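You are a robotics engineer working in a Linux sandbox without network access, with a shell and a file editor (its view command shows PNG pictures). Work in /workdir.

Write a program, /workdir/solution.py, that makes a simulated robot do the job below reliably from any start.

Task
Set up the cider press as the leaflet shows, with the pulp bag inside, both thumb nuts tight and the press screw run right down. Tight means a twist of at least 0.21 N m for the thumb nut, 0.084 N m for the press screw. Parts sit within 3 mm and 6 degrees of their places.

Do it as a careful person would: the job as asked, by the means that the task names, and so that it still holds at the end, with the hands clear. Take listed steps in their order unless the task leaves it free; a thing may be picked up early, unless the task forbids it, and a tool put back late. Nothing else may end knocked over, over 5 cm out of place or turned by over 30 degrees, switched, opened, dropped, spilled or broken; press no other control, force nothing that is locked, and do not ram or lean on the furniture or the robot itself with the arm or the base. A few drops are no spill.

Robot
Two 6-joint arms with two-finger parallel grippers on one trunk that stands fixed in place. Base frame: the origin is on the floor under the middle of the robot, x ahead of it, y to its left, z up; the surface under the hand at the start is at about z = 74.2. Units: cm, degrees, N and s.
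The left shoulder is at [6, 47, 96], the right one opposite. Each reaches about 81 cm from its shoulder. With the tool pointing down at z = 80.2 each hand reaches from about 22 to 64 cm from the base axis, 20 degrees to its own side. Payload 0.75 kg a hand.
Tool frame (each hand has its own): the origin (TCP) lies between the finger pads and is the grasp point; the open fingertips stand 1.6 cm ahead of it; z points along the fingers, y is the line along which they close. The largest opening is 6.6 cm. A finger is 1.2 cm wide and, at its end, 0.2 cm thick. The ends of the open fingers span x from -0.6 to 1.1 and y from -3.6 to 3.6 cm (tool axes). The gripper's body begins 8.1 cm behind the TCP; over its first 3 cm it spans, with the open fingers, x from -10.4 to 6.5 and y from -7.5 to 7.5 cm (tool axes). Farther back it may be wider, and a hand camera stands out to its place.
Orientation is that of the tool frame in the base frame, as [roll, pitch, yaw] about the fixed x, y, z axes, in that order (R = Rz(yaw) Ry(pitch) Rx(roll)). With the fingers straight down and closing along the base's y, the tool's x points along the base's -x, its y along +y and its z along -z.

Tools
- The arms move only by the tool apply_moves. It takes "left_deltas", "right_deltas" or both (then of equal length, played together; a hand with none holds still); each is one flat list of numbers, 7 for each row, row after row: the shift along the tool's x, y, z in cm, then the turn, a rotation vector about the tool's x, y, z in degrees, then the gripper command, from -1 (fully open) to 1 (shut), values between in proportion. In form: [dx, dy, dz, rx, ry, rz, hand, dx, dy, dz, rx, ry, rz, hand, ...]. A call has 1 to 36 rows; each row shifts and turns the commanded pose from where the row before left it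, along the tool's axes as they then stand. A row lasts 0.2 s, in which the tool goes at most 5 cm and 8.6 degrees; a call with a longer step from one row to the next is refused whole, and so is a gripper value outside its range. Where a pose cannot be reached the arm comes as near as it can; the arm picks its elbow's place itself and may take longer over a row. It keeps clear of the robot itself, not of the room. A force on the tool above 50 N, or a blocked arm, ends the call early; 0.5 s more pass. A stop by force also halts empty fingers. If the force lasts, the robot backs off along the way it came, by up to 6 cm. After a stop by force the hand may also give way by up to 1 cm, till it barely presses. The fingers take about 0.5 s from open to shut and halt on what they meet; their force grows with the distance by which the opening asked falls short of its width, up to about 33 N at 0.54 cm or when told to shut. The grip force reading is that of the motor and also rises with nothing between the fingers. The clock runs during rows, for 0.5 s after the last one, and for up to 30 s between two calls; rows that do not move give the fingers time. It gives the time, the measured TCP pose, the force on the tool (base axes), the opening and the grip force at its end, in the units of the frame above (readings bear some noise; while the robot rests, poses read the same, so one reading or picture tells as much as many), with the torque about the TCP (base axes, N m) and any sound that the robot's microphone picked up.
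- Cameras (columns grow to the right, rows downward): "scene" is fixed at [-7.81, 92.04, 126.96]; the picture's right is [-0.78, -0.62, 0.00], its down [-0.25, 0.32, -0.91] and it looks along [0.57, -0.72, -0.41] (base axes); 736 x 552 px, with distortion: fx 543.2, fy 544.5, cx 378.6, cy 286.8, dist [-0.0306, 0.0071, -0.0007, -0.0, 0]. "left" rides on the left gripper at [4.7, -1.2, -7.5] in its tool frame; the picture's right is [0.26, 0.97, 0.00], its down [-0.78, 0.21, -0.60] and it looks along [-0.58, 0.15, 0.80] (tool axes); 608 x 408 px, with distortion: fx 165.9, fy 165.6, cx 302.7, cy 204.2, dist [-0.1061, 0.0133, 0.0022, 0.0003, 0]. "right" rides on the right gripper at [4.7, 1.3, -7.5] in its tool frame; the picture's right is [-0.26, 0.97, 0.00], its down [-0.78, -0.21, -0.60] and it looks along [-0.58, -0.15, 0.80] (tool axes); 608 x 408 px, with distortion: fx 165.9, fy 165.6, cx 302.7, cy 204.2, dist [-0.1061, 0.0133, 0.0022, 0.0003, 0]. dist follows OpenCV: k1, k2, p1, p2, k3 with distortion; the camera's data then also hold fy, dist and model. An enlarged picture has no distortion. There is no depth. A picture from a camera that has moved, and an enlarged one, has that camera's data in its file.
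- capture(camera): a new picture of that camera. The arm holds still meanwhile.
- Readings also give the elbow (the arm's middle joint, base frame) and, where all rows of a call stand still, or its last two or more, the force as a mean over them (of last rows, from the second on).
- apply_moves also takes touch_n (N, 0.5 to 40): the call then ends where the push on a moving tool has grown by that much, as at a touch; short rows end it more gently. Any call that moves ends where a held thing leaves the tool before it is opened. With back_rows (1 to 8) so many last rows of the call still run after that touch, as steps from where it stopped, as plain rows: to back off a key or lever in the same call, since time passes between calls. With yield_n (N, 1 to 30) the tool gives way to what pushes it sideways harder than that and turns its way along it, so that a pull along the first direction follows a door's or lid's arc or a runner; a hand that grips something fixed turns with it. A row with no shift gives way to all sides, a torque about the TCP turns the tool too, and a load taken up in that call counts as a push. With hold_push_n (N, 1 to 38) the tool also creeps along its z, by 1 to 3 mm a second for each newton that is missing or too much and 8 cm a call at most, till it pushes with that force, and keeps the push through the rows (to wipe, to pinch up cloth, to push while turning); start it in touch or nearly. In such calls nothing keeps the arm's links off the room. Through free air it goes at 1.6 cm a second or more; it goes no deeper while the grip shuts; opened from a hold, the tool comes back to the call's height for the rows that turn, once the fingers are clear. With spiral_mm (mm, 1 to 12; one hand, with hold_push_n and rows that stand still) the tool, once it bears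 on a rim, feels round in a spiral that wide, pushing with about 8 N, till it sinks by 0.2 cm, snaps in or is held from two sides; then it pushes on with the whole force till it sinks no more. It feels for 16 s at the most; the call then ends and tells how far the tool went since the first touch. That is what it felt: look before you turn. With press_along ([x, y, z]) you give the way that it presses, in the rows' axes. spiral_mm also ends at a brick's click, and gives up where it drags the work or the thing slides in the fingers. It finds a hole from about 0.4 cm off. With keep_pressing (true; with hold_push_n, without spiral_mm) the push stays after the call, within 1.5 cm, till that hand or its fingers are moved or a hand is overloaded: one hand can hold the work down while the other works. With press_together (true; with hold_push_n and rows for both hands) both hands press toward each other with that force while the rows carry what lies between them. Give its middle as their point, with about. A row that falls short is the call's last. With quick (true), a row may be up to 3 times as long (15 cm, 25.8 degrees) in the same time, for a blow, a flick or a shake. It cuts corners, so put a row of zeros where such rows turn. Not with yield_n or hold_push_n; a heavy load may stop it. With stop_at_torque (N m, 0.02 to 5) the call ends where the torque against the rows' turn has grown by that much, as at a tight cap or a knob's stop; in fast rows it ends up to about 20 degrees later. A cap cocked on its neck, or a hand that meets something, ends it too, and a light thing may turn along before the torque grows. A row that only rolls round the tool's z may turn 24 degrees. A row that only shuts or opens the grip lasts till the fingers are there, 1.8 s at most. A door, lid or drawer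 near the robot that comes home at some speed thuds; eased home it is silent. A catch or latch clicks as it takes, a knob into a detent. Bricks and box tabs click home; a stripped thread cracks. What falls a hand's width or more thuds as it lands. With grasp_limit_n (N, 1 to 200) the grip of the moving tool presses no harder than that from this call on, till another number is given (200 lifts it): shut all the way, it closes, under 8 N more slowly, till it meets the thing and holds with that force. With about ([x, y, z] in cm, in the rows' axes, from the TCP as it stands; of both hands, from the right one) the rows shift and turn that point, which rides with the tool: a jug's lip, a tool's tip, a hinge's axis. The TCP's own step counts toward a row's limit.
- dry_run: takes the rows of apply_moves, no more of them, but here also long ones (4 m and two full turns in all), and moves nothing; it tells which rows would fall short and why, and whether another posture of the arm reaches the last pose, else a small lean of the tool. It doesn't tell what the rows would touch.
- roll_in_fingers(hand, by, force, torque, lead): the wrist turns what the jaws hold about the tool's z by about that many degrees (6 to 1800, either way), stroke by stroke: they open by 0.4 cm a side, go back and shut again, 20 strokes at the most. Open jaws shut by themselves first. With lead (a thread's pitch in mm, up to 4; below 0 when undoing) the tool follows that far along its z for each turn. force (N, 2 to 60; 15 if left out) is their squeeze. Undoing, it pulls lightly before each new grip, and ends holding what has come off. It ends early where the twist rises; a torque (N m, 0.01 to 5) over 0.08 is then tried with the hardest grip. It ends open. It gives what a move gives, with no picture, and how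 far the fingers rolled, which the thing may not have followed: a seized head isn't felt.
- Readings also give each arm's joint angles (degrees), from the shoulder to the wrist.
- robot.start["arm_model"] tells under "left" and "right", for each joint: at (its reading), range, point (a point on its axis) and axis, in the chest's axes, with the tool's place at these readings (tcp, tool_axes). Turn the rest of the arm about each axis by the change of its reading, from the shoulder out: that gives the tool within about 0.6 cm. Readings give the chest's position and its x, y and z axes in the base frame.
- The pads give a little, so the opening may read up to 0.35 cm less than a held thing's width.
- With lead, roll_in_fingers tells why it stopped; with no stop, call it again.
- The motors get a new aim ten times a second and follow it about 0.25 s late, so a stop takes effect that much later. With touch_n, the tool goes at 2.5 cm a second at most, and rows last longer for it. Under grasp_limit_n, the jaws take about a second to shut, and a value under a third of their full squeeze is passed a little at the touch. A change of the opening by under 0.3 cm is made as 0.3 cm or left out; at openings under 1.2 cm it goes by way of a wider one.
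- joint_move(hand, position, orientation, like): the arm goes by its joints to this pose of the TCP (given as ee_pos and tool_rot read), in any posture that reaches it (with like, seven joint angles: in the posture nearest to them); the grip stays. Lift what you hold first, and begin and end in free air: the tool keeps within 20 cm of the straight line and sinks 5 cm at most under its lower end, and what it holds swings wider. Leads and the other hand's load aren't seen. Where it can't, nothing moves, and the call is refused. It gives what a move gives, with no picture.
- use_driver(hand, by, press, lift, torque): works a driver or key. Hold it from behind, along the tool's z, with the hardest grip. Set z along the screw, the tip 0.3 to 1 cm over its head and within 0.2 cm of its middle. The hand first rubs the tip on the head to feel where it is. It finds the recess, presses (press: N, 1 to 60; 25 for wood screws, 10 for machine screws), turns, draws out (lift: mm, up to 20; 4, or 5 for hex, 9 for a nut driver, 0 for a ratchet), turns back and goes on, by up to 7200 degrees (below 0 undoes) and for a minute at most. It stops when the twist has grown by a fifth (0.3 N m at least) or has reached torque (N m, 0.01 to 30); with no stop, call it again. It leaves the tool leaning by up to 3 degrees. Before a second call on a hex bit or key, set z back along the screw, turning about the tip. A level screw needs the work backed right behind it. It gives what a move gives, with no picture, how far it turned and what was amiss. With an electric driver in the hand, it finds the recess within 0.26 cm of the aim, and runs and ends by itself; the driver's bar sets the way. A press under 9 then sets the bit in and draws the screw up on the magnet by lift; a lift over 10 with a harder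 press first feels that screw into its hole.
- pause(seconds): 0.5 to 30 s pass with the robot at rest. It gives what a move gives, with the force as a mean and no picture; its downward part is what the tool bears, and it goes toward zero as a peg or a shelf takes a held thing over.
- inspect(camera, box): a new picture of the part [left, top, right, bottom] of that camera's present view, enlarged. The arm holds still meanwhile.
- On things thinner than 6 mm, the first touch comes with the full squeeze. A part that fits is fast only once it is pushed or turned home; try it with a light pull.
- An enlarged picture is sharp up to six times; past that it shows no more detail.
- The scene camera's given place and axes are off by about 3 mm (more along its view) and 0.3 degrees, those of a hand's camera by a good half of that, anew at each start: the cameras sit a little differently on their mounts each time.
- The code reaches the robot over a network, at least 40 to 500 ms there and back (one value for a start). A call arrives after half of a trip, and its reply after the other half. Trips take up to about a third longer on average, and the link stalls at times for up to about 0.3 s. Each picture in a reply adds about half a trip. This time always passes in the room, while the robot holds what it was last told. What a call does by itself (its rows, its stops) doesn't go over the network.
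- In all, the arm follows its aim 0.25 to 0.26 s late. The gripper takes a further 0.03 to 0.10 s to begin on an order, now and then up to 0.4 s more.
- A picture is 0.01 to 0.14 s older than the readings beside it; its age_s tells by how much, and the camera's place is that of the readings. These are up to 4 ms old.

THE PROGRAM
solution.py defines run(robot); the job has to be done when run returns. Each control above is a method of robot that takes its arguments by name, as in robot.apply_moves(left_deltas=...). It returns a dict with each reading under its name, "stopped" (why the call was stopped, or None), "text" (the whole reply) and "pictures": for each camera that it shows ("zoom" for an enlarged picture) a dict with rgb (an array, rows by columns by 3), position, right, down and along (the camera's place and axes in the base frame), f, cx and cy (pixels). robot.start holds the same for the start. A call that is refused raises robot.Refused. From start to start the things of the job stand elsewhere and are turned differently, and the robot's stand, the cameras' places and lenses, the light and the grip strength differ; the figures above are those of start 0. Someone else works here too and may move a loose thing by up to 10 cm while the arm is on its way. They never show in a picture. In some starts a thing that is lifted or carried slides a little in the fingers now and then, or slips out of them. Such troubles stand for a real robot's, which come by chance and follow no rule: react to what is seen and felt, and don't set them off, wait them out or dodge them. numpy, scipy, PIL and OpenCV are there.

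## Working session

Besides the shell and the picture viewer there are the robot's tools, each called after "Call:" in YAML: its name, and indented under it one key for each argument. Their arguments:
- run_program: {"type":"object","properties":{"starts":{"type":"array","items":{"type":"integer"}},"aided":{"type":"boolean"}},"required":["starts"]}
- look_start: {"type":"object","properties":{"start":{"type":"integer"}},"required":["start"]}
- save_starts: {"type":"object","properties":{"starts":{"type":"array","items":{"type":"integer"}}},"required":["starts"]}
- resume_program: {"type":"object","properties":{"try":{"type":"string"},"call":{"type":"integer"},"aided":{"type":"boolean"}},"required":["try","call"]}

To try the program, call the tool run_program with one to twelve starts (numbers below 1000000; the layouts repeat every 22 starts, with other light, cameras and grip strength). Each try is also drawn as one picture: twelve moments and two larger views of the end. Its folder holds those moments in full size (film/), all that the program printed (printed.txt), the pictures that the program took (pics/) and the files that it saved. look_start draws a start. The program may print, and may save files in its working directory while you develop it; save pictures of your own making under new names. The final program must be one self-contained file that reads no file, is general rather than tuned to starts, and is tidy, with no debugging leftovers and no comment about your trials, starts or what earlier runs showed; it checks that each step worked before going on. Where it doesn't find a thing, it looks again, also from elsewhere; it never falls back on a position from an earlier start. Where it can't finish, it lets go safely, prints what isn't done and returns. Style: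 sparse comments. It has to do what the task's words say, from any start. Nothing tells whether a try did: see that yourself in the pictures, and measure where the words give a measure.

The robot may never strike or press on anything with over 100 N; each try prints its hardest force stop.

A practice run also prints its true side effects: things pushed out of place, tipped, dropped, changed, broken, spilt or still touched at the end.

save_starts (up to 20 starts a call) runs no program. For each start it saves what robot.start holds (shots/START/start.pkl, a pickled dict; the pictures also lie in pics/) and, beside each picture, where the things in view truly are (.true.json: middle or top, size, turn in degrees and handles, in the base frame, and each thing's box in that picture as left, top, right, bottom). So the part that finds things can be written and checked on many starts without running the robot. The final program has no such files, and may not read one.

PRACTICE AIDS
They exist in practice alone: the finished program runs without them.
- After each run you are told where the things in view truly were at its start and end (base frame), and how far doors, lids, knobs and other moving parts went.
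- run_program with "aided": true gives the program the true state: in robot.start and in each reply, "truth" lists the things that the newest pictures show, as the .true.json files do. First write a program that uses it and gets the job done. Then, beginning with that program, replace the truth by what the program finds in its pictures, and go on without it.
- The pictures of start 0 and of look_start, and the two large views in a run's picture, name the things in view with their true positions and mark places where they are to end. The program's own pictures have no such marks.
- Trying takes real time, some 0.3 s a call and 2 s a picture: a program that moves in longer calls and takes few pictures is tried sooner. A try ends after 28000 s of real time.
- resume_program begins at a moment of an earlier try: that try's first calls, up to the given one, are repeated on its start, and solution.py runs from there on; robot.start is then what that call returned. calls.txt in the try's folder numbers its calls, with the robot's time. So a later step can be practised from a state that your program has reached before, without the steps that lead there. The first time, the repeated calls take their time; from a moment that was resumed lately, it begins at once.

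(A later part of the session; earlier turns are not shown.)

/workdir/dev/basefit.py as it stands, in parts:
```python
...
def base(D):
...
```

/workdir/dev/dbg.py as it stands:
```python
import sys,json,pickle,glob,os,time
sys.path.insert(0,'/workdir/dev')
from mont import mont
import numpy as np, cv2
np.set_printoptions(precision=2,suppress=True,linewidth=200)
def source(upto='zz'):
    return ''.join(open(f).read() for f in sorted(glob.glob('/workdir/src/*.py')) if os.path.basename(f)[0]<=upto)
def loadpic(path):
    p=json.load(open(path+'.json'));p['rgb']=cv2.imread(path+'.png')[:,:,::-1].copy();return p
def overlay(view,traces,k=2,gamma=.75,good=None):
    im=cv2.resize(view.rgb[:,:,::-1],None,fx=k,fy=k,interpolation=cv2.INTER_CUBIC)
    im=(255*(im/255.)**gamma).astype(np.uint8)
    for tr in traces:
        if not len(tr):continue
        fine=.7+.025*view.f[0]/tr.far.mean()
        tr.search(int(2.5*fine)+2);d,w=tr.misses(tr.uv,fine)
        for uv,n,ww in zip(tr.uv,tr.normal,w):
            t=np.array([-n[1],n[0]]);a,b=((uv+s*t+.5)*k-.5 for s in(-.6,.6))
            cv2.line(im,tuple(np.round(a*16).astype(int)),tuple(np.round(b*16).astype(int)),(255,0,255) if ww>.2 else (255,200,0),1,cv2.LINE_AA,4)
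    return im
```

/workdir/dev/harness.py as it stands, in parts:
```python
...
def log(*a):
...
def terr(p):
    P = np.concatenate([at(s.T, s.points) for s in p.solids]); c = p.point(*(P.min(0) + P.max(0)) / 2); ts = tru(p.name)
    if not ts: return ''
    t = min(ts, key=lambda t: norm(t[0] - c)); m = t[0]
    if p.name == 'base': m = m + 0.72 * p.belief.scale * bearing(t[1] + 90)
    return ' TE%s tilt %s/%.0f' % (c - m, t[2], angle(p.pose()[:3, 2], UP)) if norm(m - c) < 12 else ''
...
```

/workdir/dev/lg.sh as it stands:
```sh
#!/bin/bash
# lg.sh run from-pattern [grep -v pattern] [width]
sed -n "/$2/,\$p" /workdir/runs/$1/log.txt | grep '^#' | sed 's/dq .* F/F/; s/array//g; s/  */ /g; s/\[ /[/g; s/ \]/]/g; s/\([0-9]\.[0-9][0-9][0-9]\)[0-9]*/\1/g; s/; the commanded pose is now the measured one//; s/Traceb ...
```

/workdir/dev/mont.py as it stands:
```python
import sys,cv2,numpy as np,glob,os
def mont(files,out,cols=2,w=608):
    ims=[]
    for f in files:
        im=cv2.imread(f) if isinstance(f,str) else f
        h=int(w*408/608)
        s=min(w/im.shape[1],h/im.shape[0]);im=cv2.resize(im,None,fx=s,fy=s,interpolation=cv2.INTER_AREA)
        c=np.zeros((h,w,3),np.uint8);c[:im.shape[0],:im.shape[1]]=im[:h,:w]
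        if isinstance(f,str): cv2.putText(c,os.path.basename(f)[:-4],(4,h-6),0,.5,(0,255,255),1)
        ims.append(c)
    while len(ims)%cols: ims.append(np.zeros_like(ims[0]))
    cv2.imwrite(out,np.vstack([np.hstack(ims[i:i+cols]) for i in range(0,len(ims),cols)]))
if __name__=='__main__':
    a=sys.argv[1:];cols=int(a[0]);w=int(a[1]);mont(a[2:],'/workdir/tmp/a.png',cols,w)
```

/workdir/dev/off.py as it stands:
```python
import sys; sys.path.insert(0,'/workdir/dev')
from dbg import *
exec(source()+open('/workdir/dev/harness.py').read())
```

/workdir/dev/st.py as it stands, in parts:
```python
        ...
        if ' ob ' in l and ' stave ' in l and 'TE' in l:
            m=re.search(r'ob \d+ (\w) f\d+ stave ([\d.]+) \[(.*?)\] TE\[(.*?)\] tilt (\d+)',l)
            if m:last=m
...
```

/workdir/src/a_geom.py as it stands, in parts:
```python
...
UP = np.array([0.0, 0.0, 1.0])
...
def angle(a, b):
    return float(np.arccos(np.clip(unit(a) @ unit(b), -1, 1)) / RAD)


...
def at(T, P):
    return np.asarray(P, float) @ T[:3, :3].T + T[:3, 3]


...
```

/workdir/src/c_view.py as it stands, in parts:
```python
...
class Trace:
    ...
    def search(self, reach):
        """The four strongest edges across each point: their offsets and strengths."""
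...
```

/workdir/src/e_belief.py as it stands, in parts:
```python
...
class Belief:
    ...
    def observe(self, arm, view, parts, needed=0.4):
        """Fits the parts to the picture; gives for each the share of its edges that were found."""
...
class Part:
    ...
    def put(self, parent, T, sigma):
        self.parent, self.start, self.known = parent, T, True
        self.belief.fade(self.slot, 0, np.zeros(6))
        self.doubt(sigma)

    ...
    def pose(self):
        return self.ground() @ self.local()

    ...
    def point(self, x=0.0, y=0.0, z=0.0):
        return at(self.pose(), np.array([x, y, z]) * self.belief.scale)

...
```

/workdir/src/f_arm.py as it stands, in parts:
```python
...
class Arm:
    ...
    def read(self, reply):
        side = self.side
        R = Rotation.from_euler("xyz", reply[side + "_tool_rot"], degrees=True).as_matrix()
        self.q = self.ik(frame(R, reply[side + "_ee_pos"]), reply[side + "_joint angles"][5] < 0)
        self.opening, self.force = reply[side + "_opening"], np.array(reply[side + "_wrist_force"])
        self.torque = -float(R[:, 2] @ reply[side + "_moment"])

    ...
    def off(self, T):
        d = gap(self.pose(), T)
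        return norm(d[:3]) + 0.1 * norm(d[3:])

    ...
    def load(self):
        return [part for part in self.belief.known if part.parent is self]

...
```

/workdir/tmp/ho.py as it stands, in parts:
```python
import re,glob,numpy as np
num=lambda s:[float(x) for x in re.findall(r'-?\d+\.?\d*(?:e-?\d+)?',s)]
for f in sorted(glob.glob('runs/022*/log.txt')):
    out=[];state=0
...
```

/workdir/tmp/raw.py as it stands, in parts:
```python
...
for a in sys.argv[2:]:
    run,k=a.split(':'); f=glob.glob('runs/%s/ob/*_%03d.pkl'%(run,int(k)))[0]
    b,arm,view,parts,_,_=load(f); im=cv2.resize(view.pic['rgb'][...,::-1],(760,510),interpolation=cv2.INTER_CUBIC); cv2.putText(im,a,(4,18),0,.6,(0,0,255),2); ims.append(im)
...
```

View /workdir/tmp/a.png

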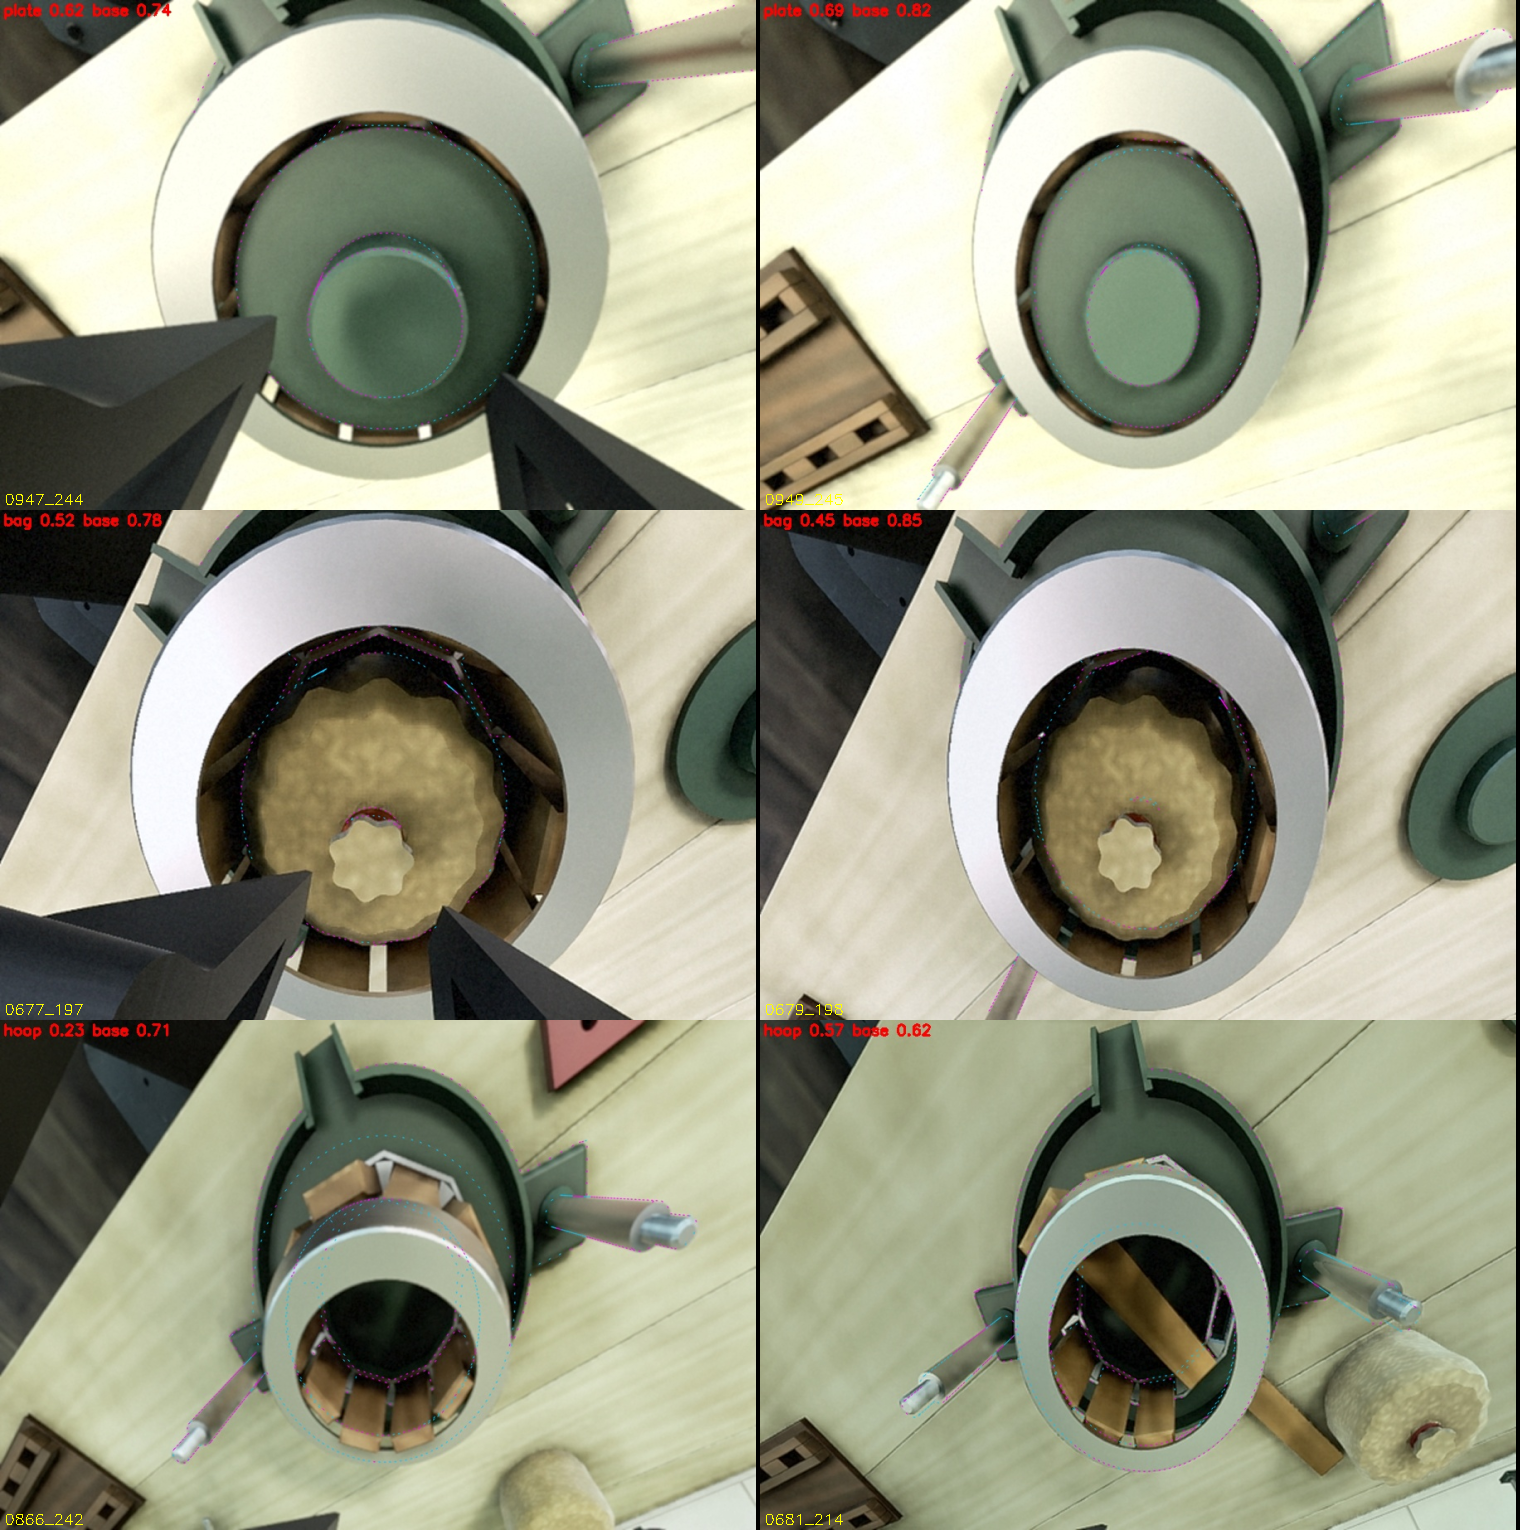

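```bash
cd /workdir && export OMP_NUM_THREADS=1 OPENBLAS_NUM_THREADS=1; ls runs/022_start2/pics | tail -4; ls runs/022_start2/pics | wc -l; python3 - <<'E'
import json,glob
f=sorted(glob.glob('/workdir/runs/022_start2/pics/*true.json'))
print(len(f), f[-1] if f else ''); 
if f: print(str(json.load(open(f[-1])))[:500])
E
for s in 0 1 2 5 9 11; do grep -B1 'check_seat \(hoop\|plate\)' runs/022_start$s/log.txt | grep ' ob ' | sed 's/  */ /g; s/\[ /[/g; s/ \]/]/g' | sed -E 's/^(#[0-9]+) t[0-9]+ ob ([0-9]+) l f[0-9]+ (\w+ [0-9.]+) \[([^ ]+ [^ ]+ [^ ]+)[^]]*\] (TE\[[^]]*\]) (tilt [^ ]+) base [^T]*(TE\[[^]]*\]).*/'$s' \1 \2 \3 d \4 \5 \6 b\7/'; done; cat src/c_view.py | sed -n '/^class Trace/,$p'
```

```text
990_zoom.json
990_zoom.png
993_zoom.json
993_zoom.png
428
0 
0 #898 223 hoop 0.88 d -0.28 -0.02 0.11 TE[-0.68 0.71 -0.05] tilt 0/1 bTE[-0.58 0.83 -0.03]
0 #947 244 plate 0.62 d -0.01 0.01 0.1 TE[-0.77 0.84 -0.02] tilt 0/1 bTE[-0.72 0.9 -0.04]
0 #949 245 plate 0.69 d 0.05 0.17 0.01 TE[-0.7 0.97 -0.08] tilt 0/1 bTE[-0.72 0.92 -0.05]
1 #819 373 hoop 0.94 d -0.42 0.36 0.16 TE[-0.78 -0.25 -0.19] tilt 0/1 bTE[-0.62 -0.22 -0.12]
1 #868 394 plate 0.85 d 0.16 -0.23 0.18 TE[-0.78 0. -0.05] tilt 0/2 bTE[-0.68 -0.02 -0.07]
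2 #620 166 hoop 0.54 d 0.35 -0.09 0.14 TE[0.47 0.7 -0.42] tilt 3/1 bTE[0.56 0.54 -0.15]
2 #622 167 hoop 0.97 d 0.39 -0.23 0.17 TE[0.62 0.47 -0.35] tilt 3/2 bTE[0.59 0.52 -0.11]
2 #679 189 plate 0.84 d 0.11 0.03 0.13 TE[0.58 0.43 0.05] tilt 0/1 bTE[0.66 0.44 -0.04]
5 #602 174 hoop 0.71 d 0.03 0.12 0.03 TE[-0.58 -0.5 -0.7] tilt 5/1 bTE[-0.67 -0.44 -0.07]
5 #650 185 plate 0.93 d 0.04 0.01 0.08 TE[-0.82 -0.32 0.03] tilt 0/1 bTE[-0.69 -0.14 0.03]
9 #622 161 hoop 0.92 d 0.09 -0.1 0.09 TE[-0.4 -0.11 -0.15] tilt 0/1 bTE[-0.56 0.05 -0.11]
9 #676 171 plate 0.84 d 0.12 -0.19 0.18 TE[-0.43 0.05 0.04] tilt 0/1 bTE[-0.48 0.06 -0.05]
11 #651 192 hoop 0.81 d 0.05 -0.08 0.07 TE[-0.05 -0.32 -0.25] tilt 0/0 bTE[0.04 -0.13 -0.08]
class Trace:
    """Points on the visible edges of placed[index], as the view should show them."""

    def __init__(self, view, placed, index, spacing=4.0):
        solids, T, scale = placed[index]
        eye = view.T[:3, 3]
        local_eye = at(inv(T), eye) / scale
        points, tangents, line_ids, creases = [], [], [], []
        for solid in [s for top in solids for s in (top, *top.holes) if s.traced]:
            for line in solid.outline(at(solid.back, local_eye)):
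                line = at(solid.T, line)
                run = np.r_[0, np.cumsum(np.linalg.norm(np.diff(line, axis=0), axis=1))]
                depth = max(np.linalg.norm(line - local_eye, axis=1).mean(), 4)
                n = int(np.clip(run[-1] * view.f[0] / depth / spacing, 1, 40 if len(line) == 2 else 120))
                s = (np.arange(n) + 0.5) / n * run[-1]
                points.append(np.stack([np.interp(s, run, line[:, k]) for k in range(3)], 1))
                tangents.append(np.diff(line, axis=0)[np.searchsorted(run, s) - 1])
                line_ids.append(len(points) * 8 + (np.zeros(n, int) if len(line) == 2 else np.arange(n) * 4 // n))
                creases.append(np.full(n, solid.creases))
        p, t, line_id, crease = (np.concatenate(a) for a in (points, tangents, line_ids, creases))
        P = at(T, p * scale)
        uv, J = view.slopes(P)
        t = t @ T[:3, :3].T
        along = np.einsum("nij,nj->ni", J, t / np.linalg.norm(t, axis=1)[:, None])
        length = np.linalg.norm(along, axis=1) + 1e-9
        normal = np.c_[along[:, 1], -along[:, 0]] / length[:, None]
        far = np.linalg.norm(P - eye, axis=1)
        keep = view.inside(uv) & ((P - eye) @ view.T[:3, 2] > 0.42 * far) & (length > 0.15 * view.f[0] / far)
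        p, P, uv, normal, far, line_id, crease = (a[keep] for a in (p, P, uv, normal, far, line_id, crease))
        sign = np.zeros(len(p))
        keep = np.zeros(len(p), bool)
        sides = np.zeros((2, len(p)), int)
        if len(p):
            D = np.r_[(P - eye) / far[:, None], view.rays(np.r_[uv + 1.2 * normal, uv - 1.2 * normal])]
            near, material, _ = (a.reshape(3, -1) for a in first_hit(placed, eye, D))
            sides = material[1:]
            with np.errstate(invalid="ignore"):
                step = RANK[sides[0]] - RANK[sides[1]]
                sign = np.where(np.abs(step) >= 2, np.sign(step), 0)
                jump = np.abs(near[1] - near[2]) > 1.5
            keep = (near[0] > far - 0.12) & ((sides != UNKNOWN) | (near[1:] > far + 2.5)).all(0)
            keep &= (sides[0] != sides[1]) | crease | (jump & (sides[0] == WOOD))
        self.view = view
        self.p, self.uv, self.normal, self.far, self.sign, self.line = (
            a[keep] for a in (p, uv, normal, far, sign, line_id))
        self.sides = sides[:, keep]

    def __len__(self):
        return len(self.p)

    def best_shift(self, spread, slack):
        """The shift in pixels, likely under the covariance spread, that lays the points best on edges."""
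        reach = int(min(3.5 * np.sqrt(spread.diagonal().max()), 200)) + 2
        score = np.zeros((2 * reach + 1,) * 2, np.float32)
        w, h = self.view.size
        picks = range(0, len(self), max(1, len(self) // 200))
        for i in picks:
            m = self.view.edge_map(int(round(heading(self.normal[i]) / 22.5)), int(self.sign[i]), slack)
            u, v = np.round(self.uv[i]).astype(int) - reach
            u0, v0, u1, v1 = max(u, 0), max(v, 0), min(u + 2 * reach + 1, w), min(v + 2 * reach + 1, h)
            score[v0 - v:v1 - v, u0 - u:u1 - u] += m[v0:v1, u0:u1]
        shifts = np.mgrid[-reach:reach + 1, -reach:reach + 1][::-1].reshape(2, -1).T
        unlikely = (shifts @ np.linalg.inv(spread + np.eye(2)) * shifts).sum(1)
        return shifts[np.argmax(score.ravel() / len(picks) - 0.008 * unlikely)].astype(float)

    def search(self, reach):
        """The four strongest edges across each point: their offsets and strengths."""
        offsets = np.arange(-reach, reach + 0.25, 0.5)
        grid = self.uv[:, None] + offsets[:, None] * self.normal[:, None]
        side = np.c_[-self.normal[:, 1], self.normal[:, 0]][:, None]
        gx, gy = (sum(self.view.sample(g, grid + k * side) for k in (-1.3, 0, 1.3)) / 3
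                  for g in (self.view.gx, self.view.gy))
        r = self.view.response(gx, gy, self.normal[:, 0, None, None], self.normal[:, 1, None, None], self.sign[:, None])
        a, b, c = r[:, :-2], r[:, 1:-1], r[:, 2:]
        peak = np.where((b >= a) & (b > c) & (b > 1.2), b, 0)
        place = offsets[1:-1] + 0.25 * (a - c) / np.minimum(a - 2 * b + c, -1e-6)
        order = np.argsort(-peak, 1)[:, :4]
        self.strength = np.take_along_axis(peak, order, 1)
        self.offset = np.where(self.strength > 0, np.take_along_axis(place, order, 1), 1e3)

    def misses(self, uv, sigma):
        """For points now seen at uv: the way to the likeliest edge, and how far to trust it."""
        d = self.offset - ((uv - self.uv) * self.normal).sum(1)[:, None]
        merit = self.strength / (self.strength + 6) * np.exp(-0.5 * np.minimum((d / sigma) ** 2, 60))
        k = merit.argmax(1)[:, None]
        return np.take_along_axis(d, k, 1)[:, 0], np.take_along_axis(merit, k, 1)[:, 0]

    def share(self, uv, sigma):
        """The share of the points that lie on edges; less if those facing one way do not."""
        found = self.normal[self.misses(uv, sigma)[1] > 0.2]
        share = len(found) / len(self)
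        worst = eigvalsh(found.T @ found + 4 * share * np.eye(2), self.normal.T @ self.normal + 4 * np.eye(2))[0]
        return min(share, worst + 0.2)
```

```bash
cd /workdir && export OMP_NUM_THREADS=1 OPENBLAS_NUM_THREADS=1; cat > tmp/seat.py <<'E'
import sys; sys.path.insert(0,'/workdir/dev')
from off import *
import glob,re
num=lambda s:np.array([float(x) for x in re.findall(r'-?\d+\.?\d*(?:e-?\d+)?',s)])
import off
off._depth[0]=1
def mid(p):
    P = np.concatenate([at(s.T, s.points) for s in p.solids]); return p.point(*(P.min(0) + P.max(0)) / 2)
for f in sorted(glob.glob('runs/022*/log.txt')):
    L=open(f).read().split('\n')
    for i,l in enumerate(L):
        if re.search('check_seat (%s)'%sys.argv[1],l):
            o=L[i-1]; k=int(o.split()[3]); te=re.findall(r'TE\[(.*?)\] tilt (\d+)',o)
            if len(te)<2: continue
            pk=glob.glob(f[:-7]+'ob/*_%03d.pkl'%k)[0]
            b,arm,view,parts,a,kw=load(pk); p,base=parts[:2]
            b.observe(arm,view,parts,*a,**kw)
            true=mid(p)-num(te[0][0])-(base.point()-num(te[1][0]))
            out='%s %d %s true%s t%s old%s'%(f[9:16],k,p.name,true-[0,0,(p.start[2,3]+np.ptp(p.points[:,2])/2*b.scale)],te[0][1],mid(p)-base.point()-true)
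            for sg in ([0.25,0.25,0.3,2.5,2.5,0],):
                b,arm,view,parts,a,kw=load(pk); p,base=parts[:2]
                p.put(base,p.start,sg); sh=b.observe(arm,view,parts,0.3)[p]
                out+=' | %.2f %s t%.1f'%(sh,mid(p)-base.point()-true,angle(p.pose()[:3,2],UP))
            print(re.sub(' +',' ',out).replace('[ ','[').replace(' ]',']'))
E
python3 tmp/seat.py 'hoop|plate|bag' | sort -k3,3 -s
```

```text
start0/ 239 bag true[-0.19 -0.03 0.27] t0 old[0.08 0.06 0.26] | 0.78 [0.01 0.04 0.32] t0.3
start1/ 378 bag true[0.09 -0.16 0.25] t0 old[-0.28 0. 0.23] | 0.52 [-0.3 0.17 0.37] t0.8
start11 197 bag true[0.1 -0.17 0.3] t0 old[-0.07 0. 0.27] | 0.57 [-0.05 0.02 0.31] t1.3
start11 198 bag true[0.1 -0.17 0.31] t0 old[-0.24 0.44 0.2] | 0.46 [-0.32 0.46 0.23] t2.7
start2/ 172 bag true[0.22 -0.09 0.28] t0 old[-0.42 0.21 0.2] | 0.67 [-0.43 0.14 0.37] t1.3
start2/ 173 bag true[0.22 -0.09 0.29] t0 old[-0.25 0.18 0.29] | 0.72 [-0.16 0.13 0.38] t3.5
start5/ 179 bag true[0.28 -0.15 0.22] t0 old[-0.1 0.05 0.38] | 0.51 [-0.08 0.03 0.44] t0.3
start5/ 180 bag true[0.29 -0.15 0.22] t0 old[-0.09 0.02 0.37] | 0.57 [0.17 0.52 0.33] t1.9
start6/ 258 bag true[-0.13 -0. 5.75] t2 old[0.15 -0.03 -5.24] | 0.17 [0.15 -0.03 -5.24] t0.3
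start6/ 259 bag true[-0.13 -0. 5.76] t2 old[0.15 -0.03 -5.25] | 0.25 [0.15 -0.03 -5.25] t0.3
start6/ 260 bag true[-0.23 -0.1 5.76] t1 old[0.25 0.07 -5.25] | 0.35 [0.9 0.17 -4.62] t4.0
start9/ 166 bag true[0.03 -0.18 0.27] t0 old[0.01 0.02 0.23] | 0.69 [0.04 0.01 0.14] t0.3
start0/ 223 hoop true[-0.19 0.07 0.19] t0 old[-0.1 -0.12 -0.02] | 0.90 [-0.11 -0.12 0.04] t1.0
start1/ 373 hoop true[-0.3 0.33 0.26] t0 old[-0.16 -0.03 -0.07] | 0.91 [-0.2 -0.01 0.02] t2.1
start11 192 hoop true[0.1 0.13 0.29] t0 old[-0.09 -0.19 -0.17] | 0.82 [-0.09 -0.19 -0.15] t0.2
start2/ 166 hoop true[0.4 -0.18 0.44] t3 old[-0.09 0.16 -0.27] | 0.80 [0.05 0.03 -0.06] t3.3
start2/ 167 hoop true[0.41 -0.19 0.45] t3 old[0.03 -0.05 -0.24] | 0.98 [0.03 -0.06 -0.09] t3.7
start4/ 241 hoop true[1.54 -0.75 0.47] t21 old[-1.56 0.73 -0.4] | 0.27 [-1.56 0.73 -0.4] t0.1
start4/ 242 hoop true[1.56 -0.76 0.47] t21 old[-1.57 0.74 -0.4] | 0.44 [-1.02 0.47 -0.01] t6.5
start5/ 174 hoop true[-0.01 0.15 0.74] t5 old[0.09 -0.06 -0.63] | 0.67 [0.01 -0.04 -0.56] t3.2
start6/ 213 hoop true[0.8 -0.29 0.83] t8 old[-0.73 0.26 -0.77] | 0.64 [-0.14 0.22 -0.75] t5.7
start6/ 214 hoop true[0.81 -0.28 0.83] t8 old[-0.19 0.07 -0.59] | 0.95 [0.01 0.01 -0.22] t7.6
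start6/ 251 hoop true[0.48 -0.4 0.52] t3 old[0.02 0.08 -0.16] | 0.96 [0.03 0.06 -0.05] t1.7
start9/ 161 hoop true[-0.08 0.02 0.19] t0 old[0.16 -0.16 -0.04] | 0.93 [0.16 -0.16 -0.02] t0.7
start0/ 244 plate true[0.01 0.07 0.04] t0 old[-0.05 -0.06 0.02] | 0.87 [-0.07 0.04 0.2] t1.8
start0/ 245 plate true[0.01 0.08 0.05] t0 old[0.02 0.05 -0.03] | 0.74 [-0.05 0.12 0.27] t3.3
start1/ 394 plate true[0.2 -0.26 0.11] t0 old[-0.1 0.02 0.02] | 0.92 [-0.11 0.02 0.12] t3.0
start2/ 189 plate true[0.21 0.02 0.] t0 old[-0.08 -0.01 0.09] | 0.88 [-0.08 -0.01 0.2] t2.1
start5/ 185 plate true[0.18 0.26 0.06] t0 old[-0.13 -0.18 0.] | 0.94 [-0.12 -0.18 0.04] t2.0
start9/ 171 plate true[0.02 -0.18 0.05] t0 old[0.05 -0.01 0.09] | 0.94 [0.03 -0.02 0.19] t1.9
```

```bash
cd /workdir && export OMP_NUM_THREADS=1 OPENBLAS_NUM_THREADS=1; sed -i 's/m = m + 0.72 \* p.belief/m = m + 0.79 * p.belief/' dev/harness.py; for s in 1 5 9; do dev/lg.sh 022_start$s 'STAGE bag' ' mv ' 250 | sed '/STAGE plate/,$d' | grep ' ob \|close_in\|lower\|seated' | tail -9 | sed -E 's/ t[0-9]+//; s/(base|hoop) ([0-9.]+) \[[^]]*\]/\1 \2/g; s/tilt 0.0//g' | cut -c1-190; echo; done; python3 dev/mont.py 2 760 $(ls runs/022_start9/ob/*_{167,168,169,170}.jpg)
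```

```text
#858 ob 390 l f257 plate 0.37 [-0. -0. -0. 0. 0. -0.] TE[-1.31 1.01 0.43] tilt 3/33 base 0.91 TE[-0.65 0. -0.1]  hoop 0.66 TE[-0.74 -0.09 -0.32] 
#858 ob 391 l f257 plate 0.40 [-0. -0. -0. 0. 0. 0.] TE[-0.61 -0.29 0.48] tilt 3/39 base 0.91 TE[-0.67 -0.03 -0.08]  hoop 0.92 TE[-0.77 -0.13 -0.3] tilt 0/1
#858 ob 392 l f257 plate 0.42 [0.83 -1.47 0.15 -14.05 -8.02 -0.86] TE[-0.71 -0.08 0.87] tilt 3/24 base 0.93 TE[-0.68 -0.03 -0.08]  hoop 0.99 TE[-0.77 -0.13 -0.3] tilt 0/1
#860 close_in [-0.06 0.02 0.03] [-0.03 0.15 -0.07]
#861 ob 393 l f399 plate 0.71 [0.02 -0.02 -0.01 -0.06 -0.14 -0.] TE[-0.84 0. 0.05] tilt 2/0 base 0.83 TE[-0.67 -0.03 -0.08]  hoop 0.99 TE[-0.77 -0.13 -0.29] tilt 0/1
#863 close_in [0.04 0.02 -0.02] [0.07 -0.07 -0.09]
#864 lower plate 0 0.791 1.696 [-0.04 0.02 -0. -0.26 0.11 0.16] [-0.4 0.3 -2.4]
#865 seated plate 0.171 [-0.08 0.19 0. 0.28 0.18 0.14] [-1.5 1.6 6.3]
#868 ob 394 l f378 plate 0.85 [0.16 -0.23 0.18 -1.52 -1.05 -0.45] TE[-0.78 0. -0.05] tilt 0/2 base 0.79 TE[-0.68 -0.02 -0.07] 

#634 ob 182 l f375 plate 0.88 [0.03 -0.01 -0.01 -0.09 -0.12 -0.04] TE[-0.92 -0.22 0.06] tilt 0/1
#636 close_in [-0.04 0.11 -0.1] [-0.02 0.36 -0.04]
#640 ob 183 l f347 plate 0.88 [-0.01 -0.04 -0.07 0.17 -0.18 -0.12] TE[-0.79 -0.37 -0.02] tilt 0/1 base 0.51 TE[-0.68 -0.1 0.02]  hoop 0.97 TE[-0.73 -0.34 -0.5] tilt 4/1
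#642 close_in [-0.05 -0.17 0.02] [-0.19 -0.27 -0.1]
#643 ob 184 l f359 plate 0.92 [0. -0. -0.01 0.01 -0.09 -0.52] TE[-0.88 -0.39 -0.01] tilt 2/0 base 0.43 TE[-0.68 -0.1 0.03]  hoop 0.84 TE[-0.73 -0.33 -0.48] tilt 4/0
#645 close_in [-0.02 0.03 -0.02] [0.18 0.09 0.18]
#646 lower plate 0 0.952 1.797 [0.02 0. 0. 0.09 0.06 0.11] [-0.6 -0.3 -2.7]
#647 seated plate 0.063 [-0. 0.03 0. 0.25 0.18 -0.13] [-2.2 2.9 7.]
#650 ob 185 l f357 plate 0.93 [0.04 0.01 0.08 0.93 -1.05 -0.25] TE[-0.82 -0.32 0.03] tilt 0/1 base 0.69 TE[-0.69 -0.14 0.03] 

#664 ob 169 l f377 plate 0.77 [0.02 -0.07 -0.06 -0.42 -0.12 0.35] TE[-0.47 0.11 0.27] tilt 1/0 base 0.87 TE[-0.46 0.03 -0.08]  hoop 1.00 TE[-0.33 -0.07 -0.2] tilt 0/1
#666 close_in [0.03 0.02 0.01] [-0.26 -0.03 0.1]
#667 ob 170 l f386 plate 0.89 [0.06 -0.03 -0.07 -0.36 -0.57 0.23] TE[-0.47 0.09 0.17] tilt 1/1 base 0.90 TE[-0.47 0.05 -0.07]  hoop 0.99 TE[-0.33 -0.06 -0.17] tilt 0/
#669 close_in [-0.07 -0.09 -0.05] [0.13 0.32 0.12]
#670 close_in [-0.01 -0.16 0.11] [-0.21 -0.22 -0.03]
#671 close_in [-0.04 0.01 0.07] [0.07 -0.25 -0.12]
#672 lower plate 0 1.054 1.725 [-0.04 0.1 0. 0.27 -0.03 -0.16] [0.2 0.1 -2.4]
#673 seated plate 0.309 [-0.12 0.23 0. 0.41 0.27 -0.16] [-2. 2.7 11.7]
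#676 ob 171 l f363 plate 0.84 [0.12 -0.19 0.18 -0.97 -0.95 -0.41] TE[-0.43 0.05 0.04] tilt 0/1 base 0.90 TE[-0.48 0.06 -0.05] 
```

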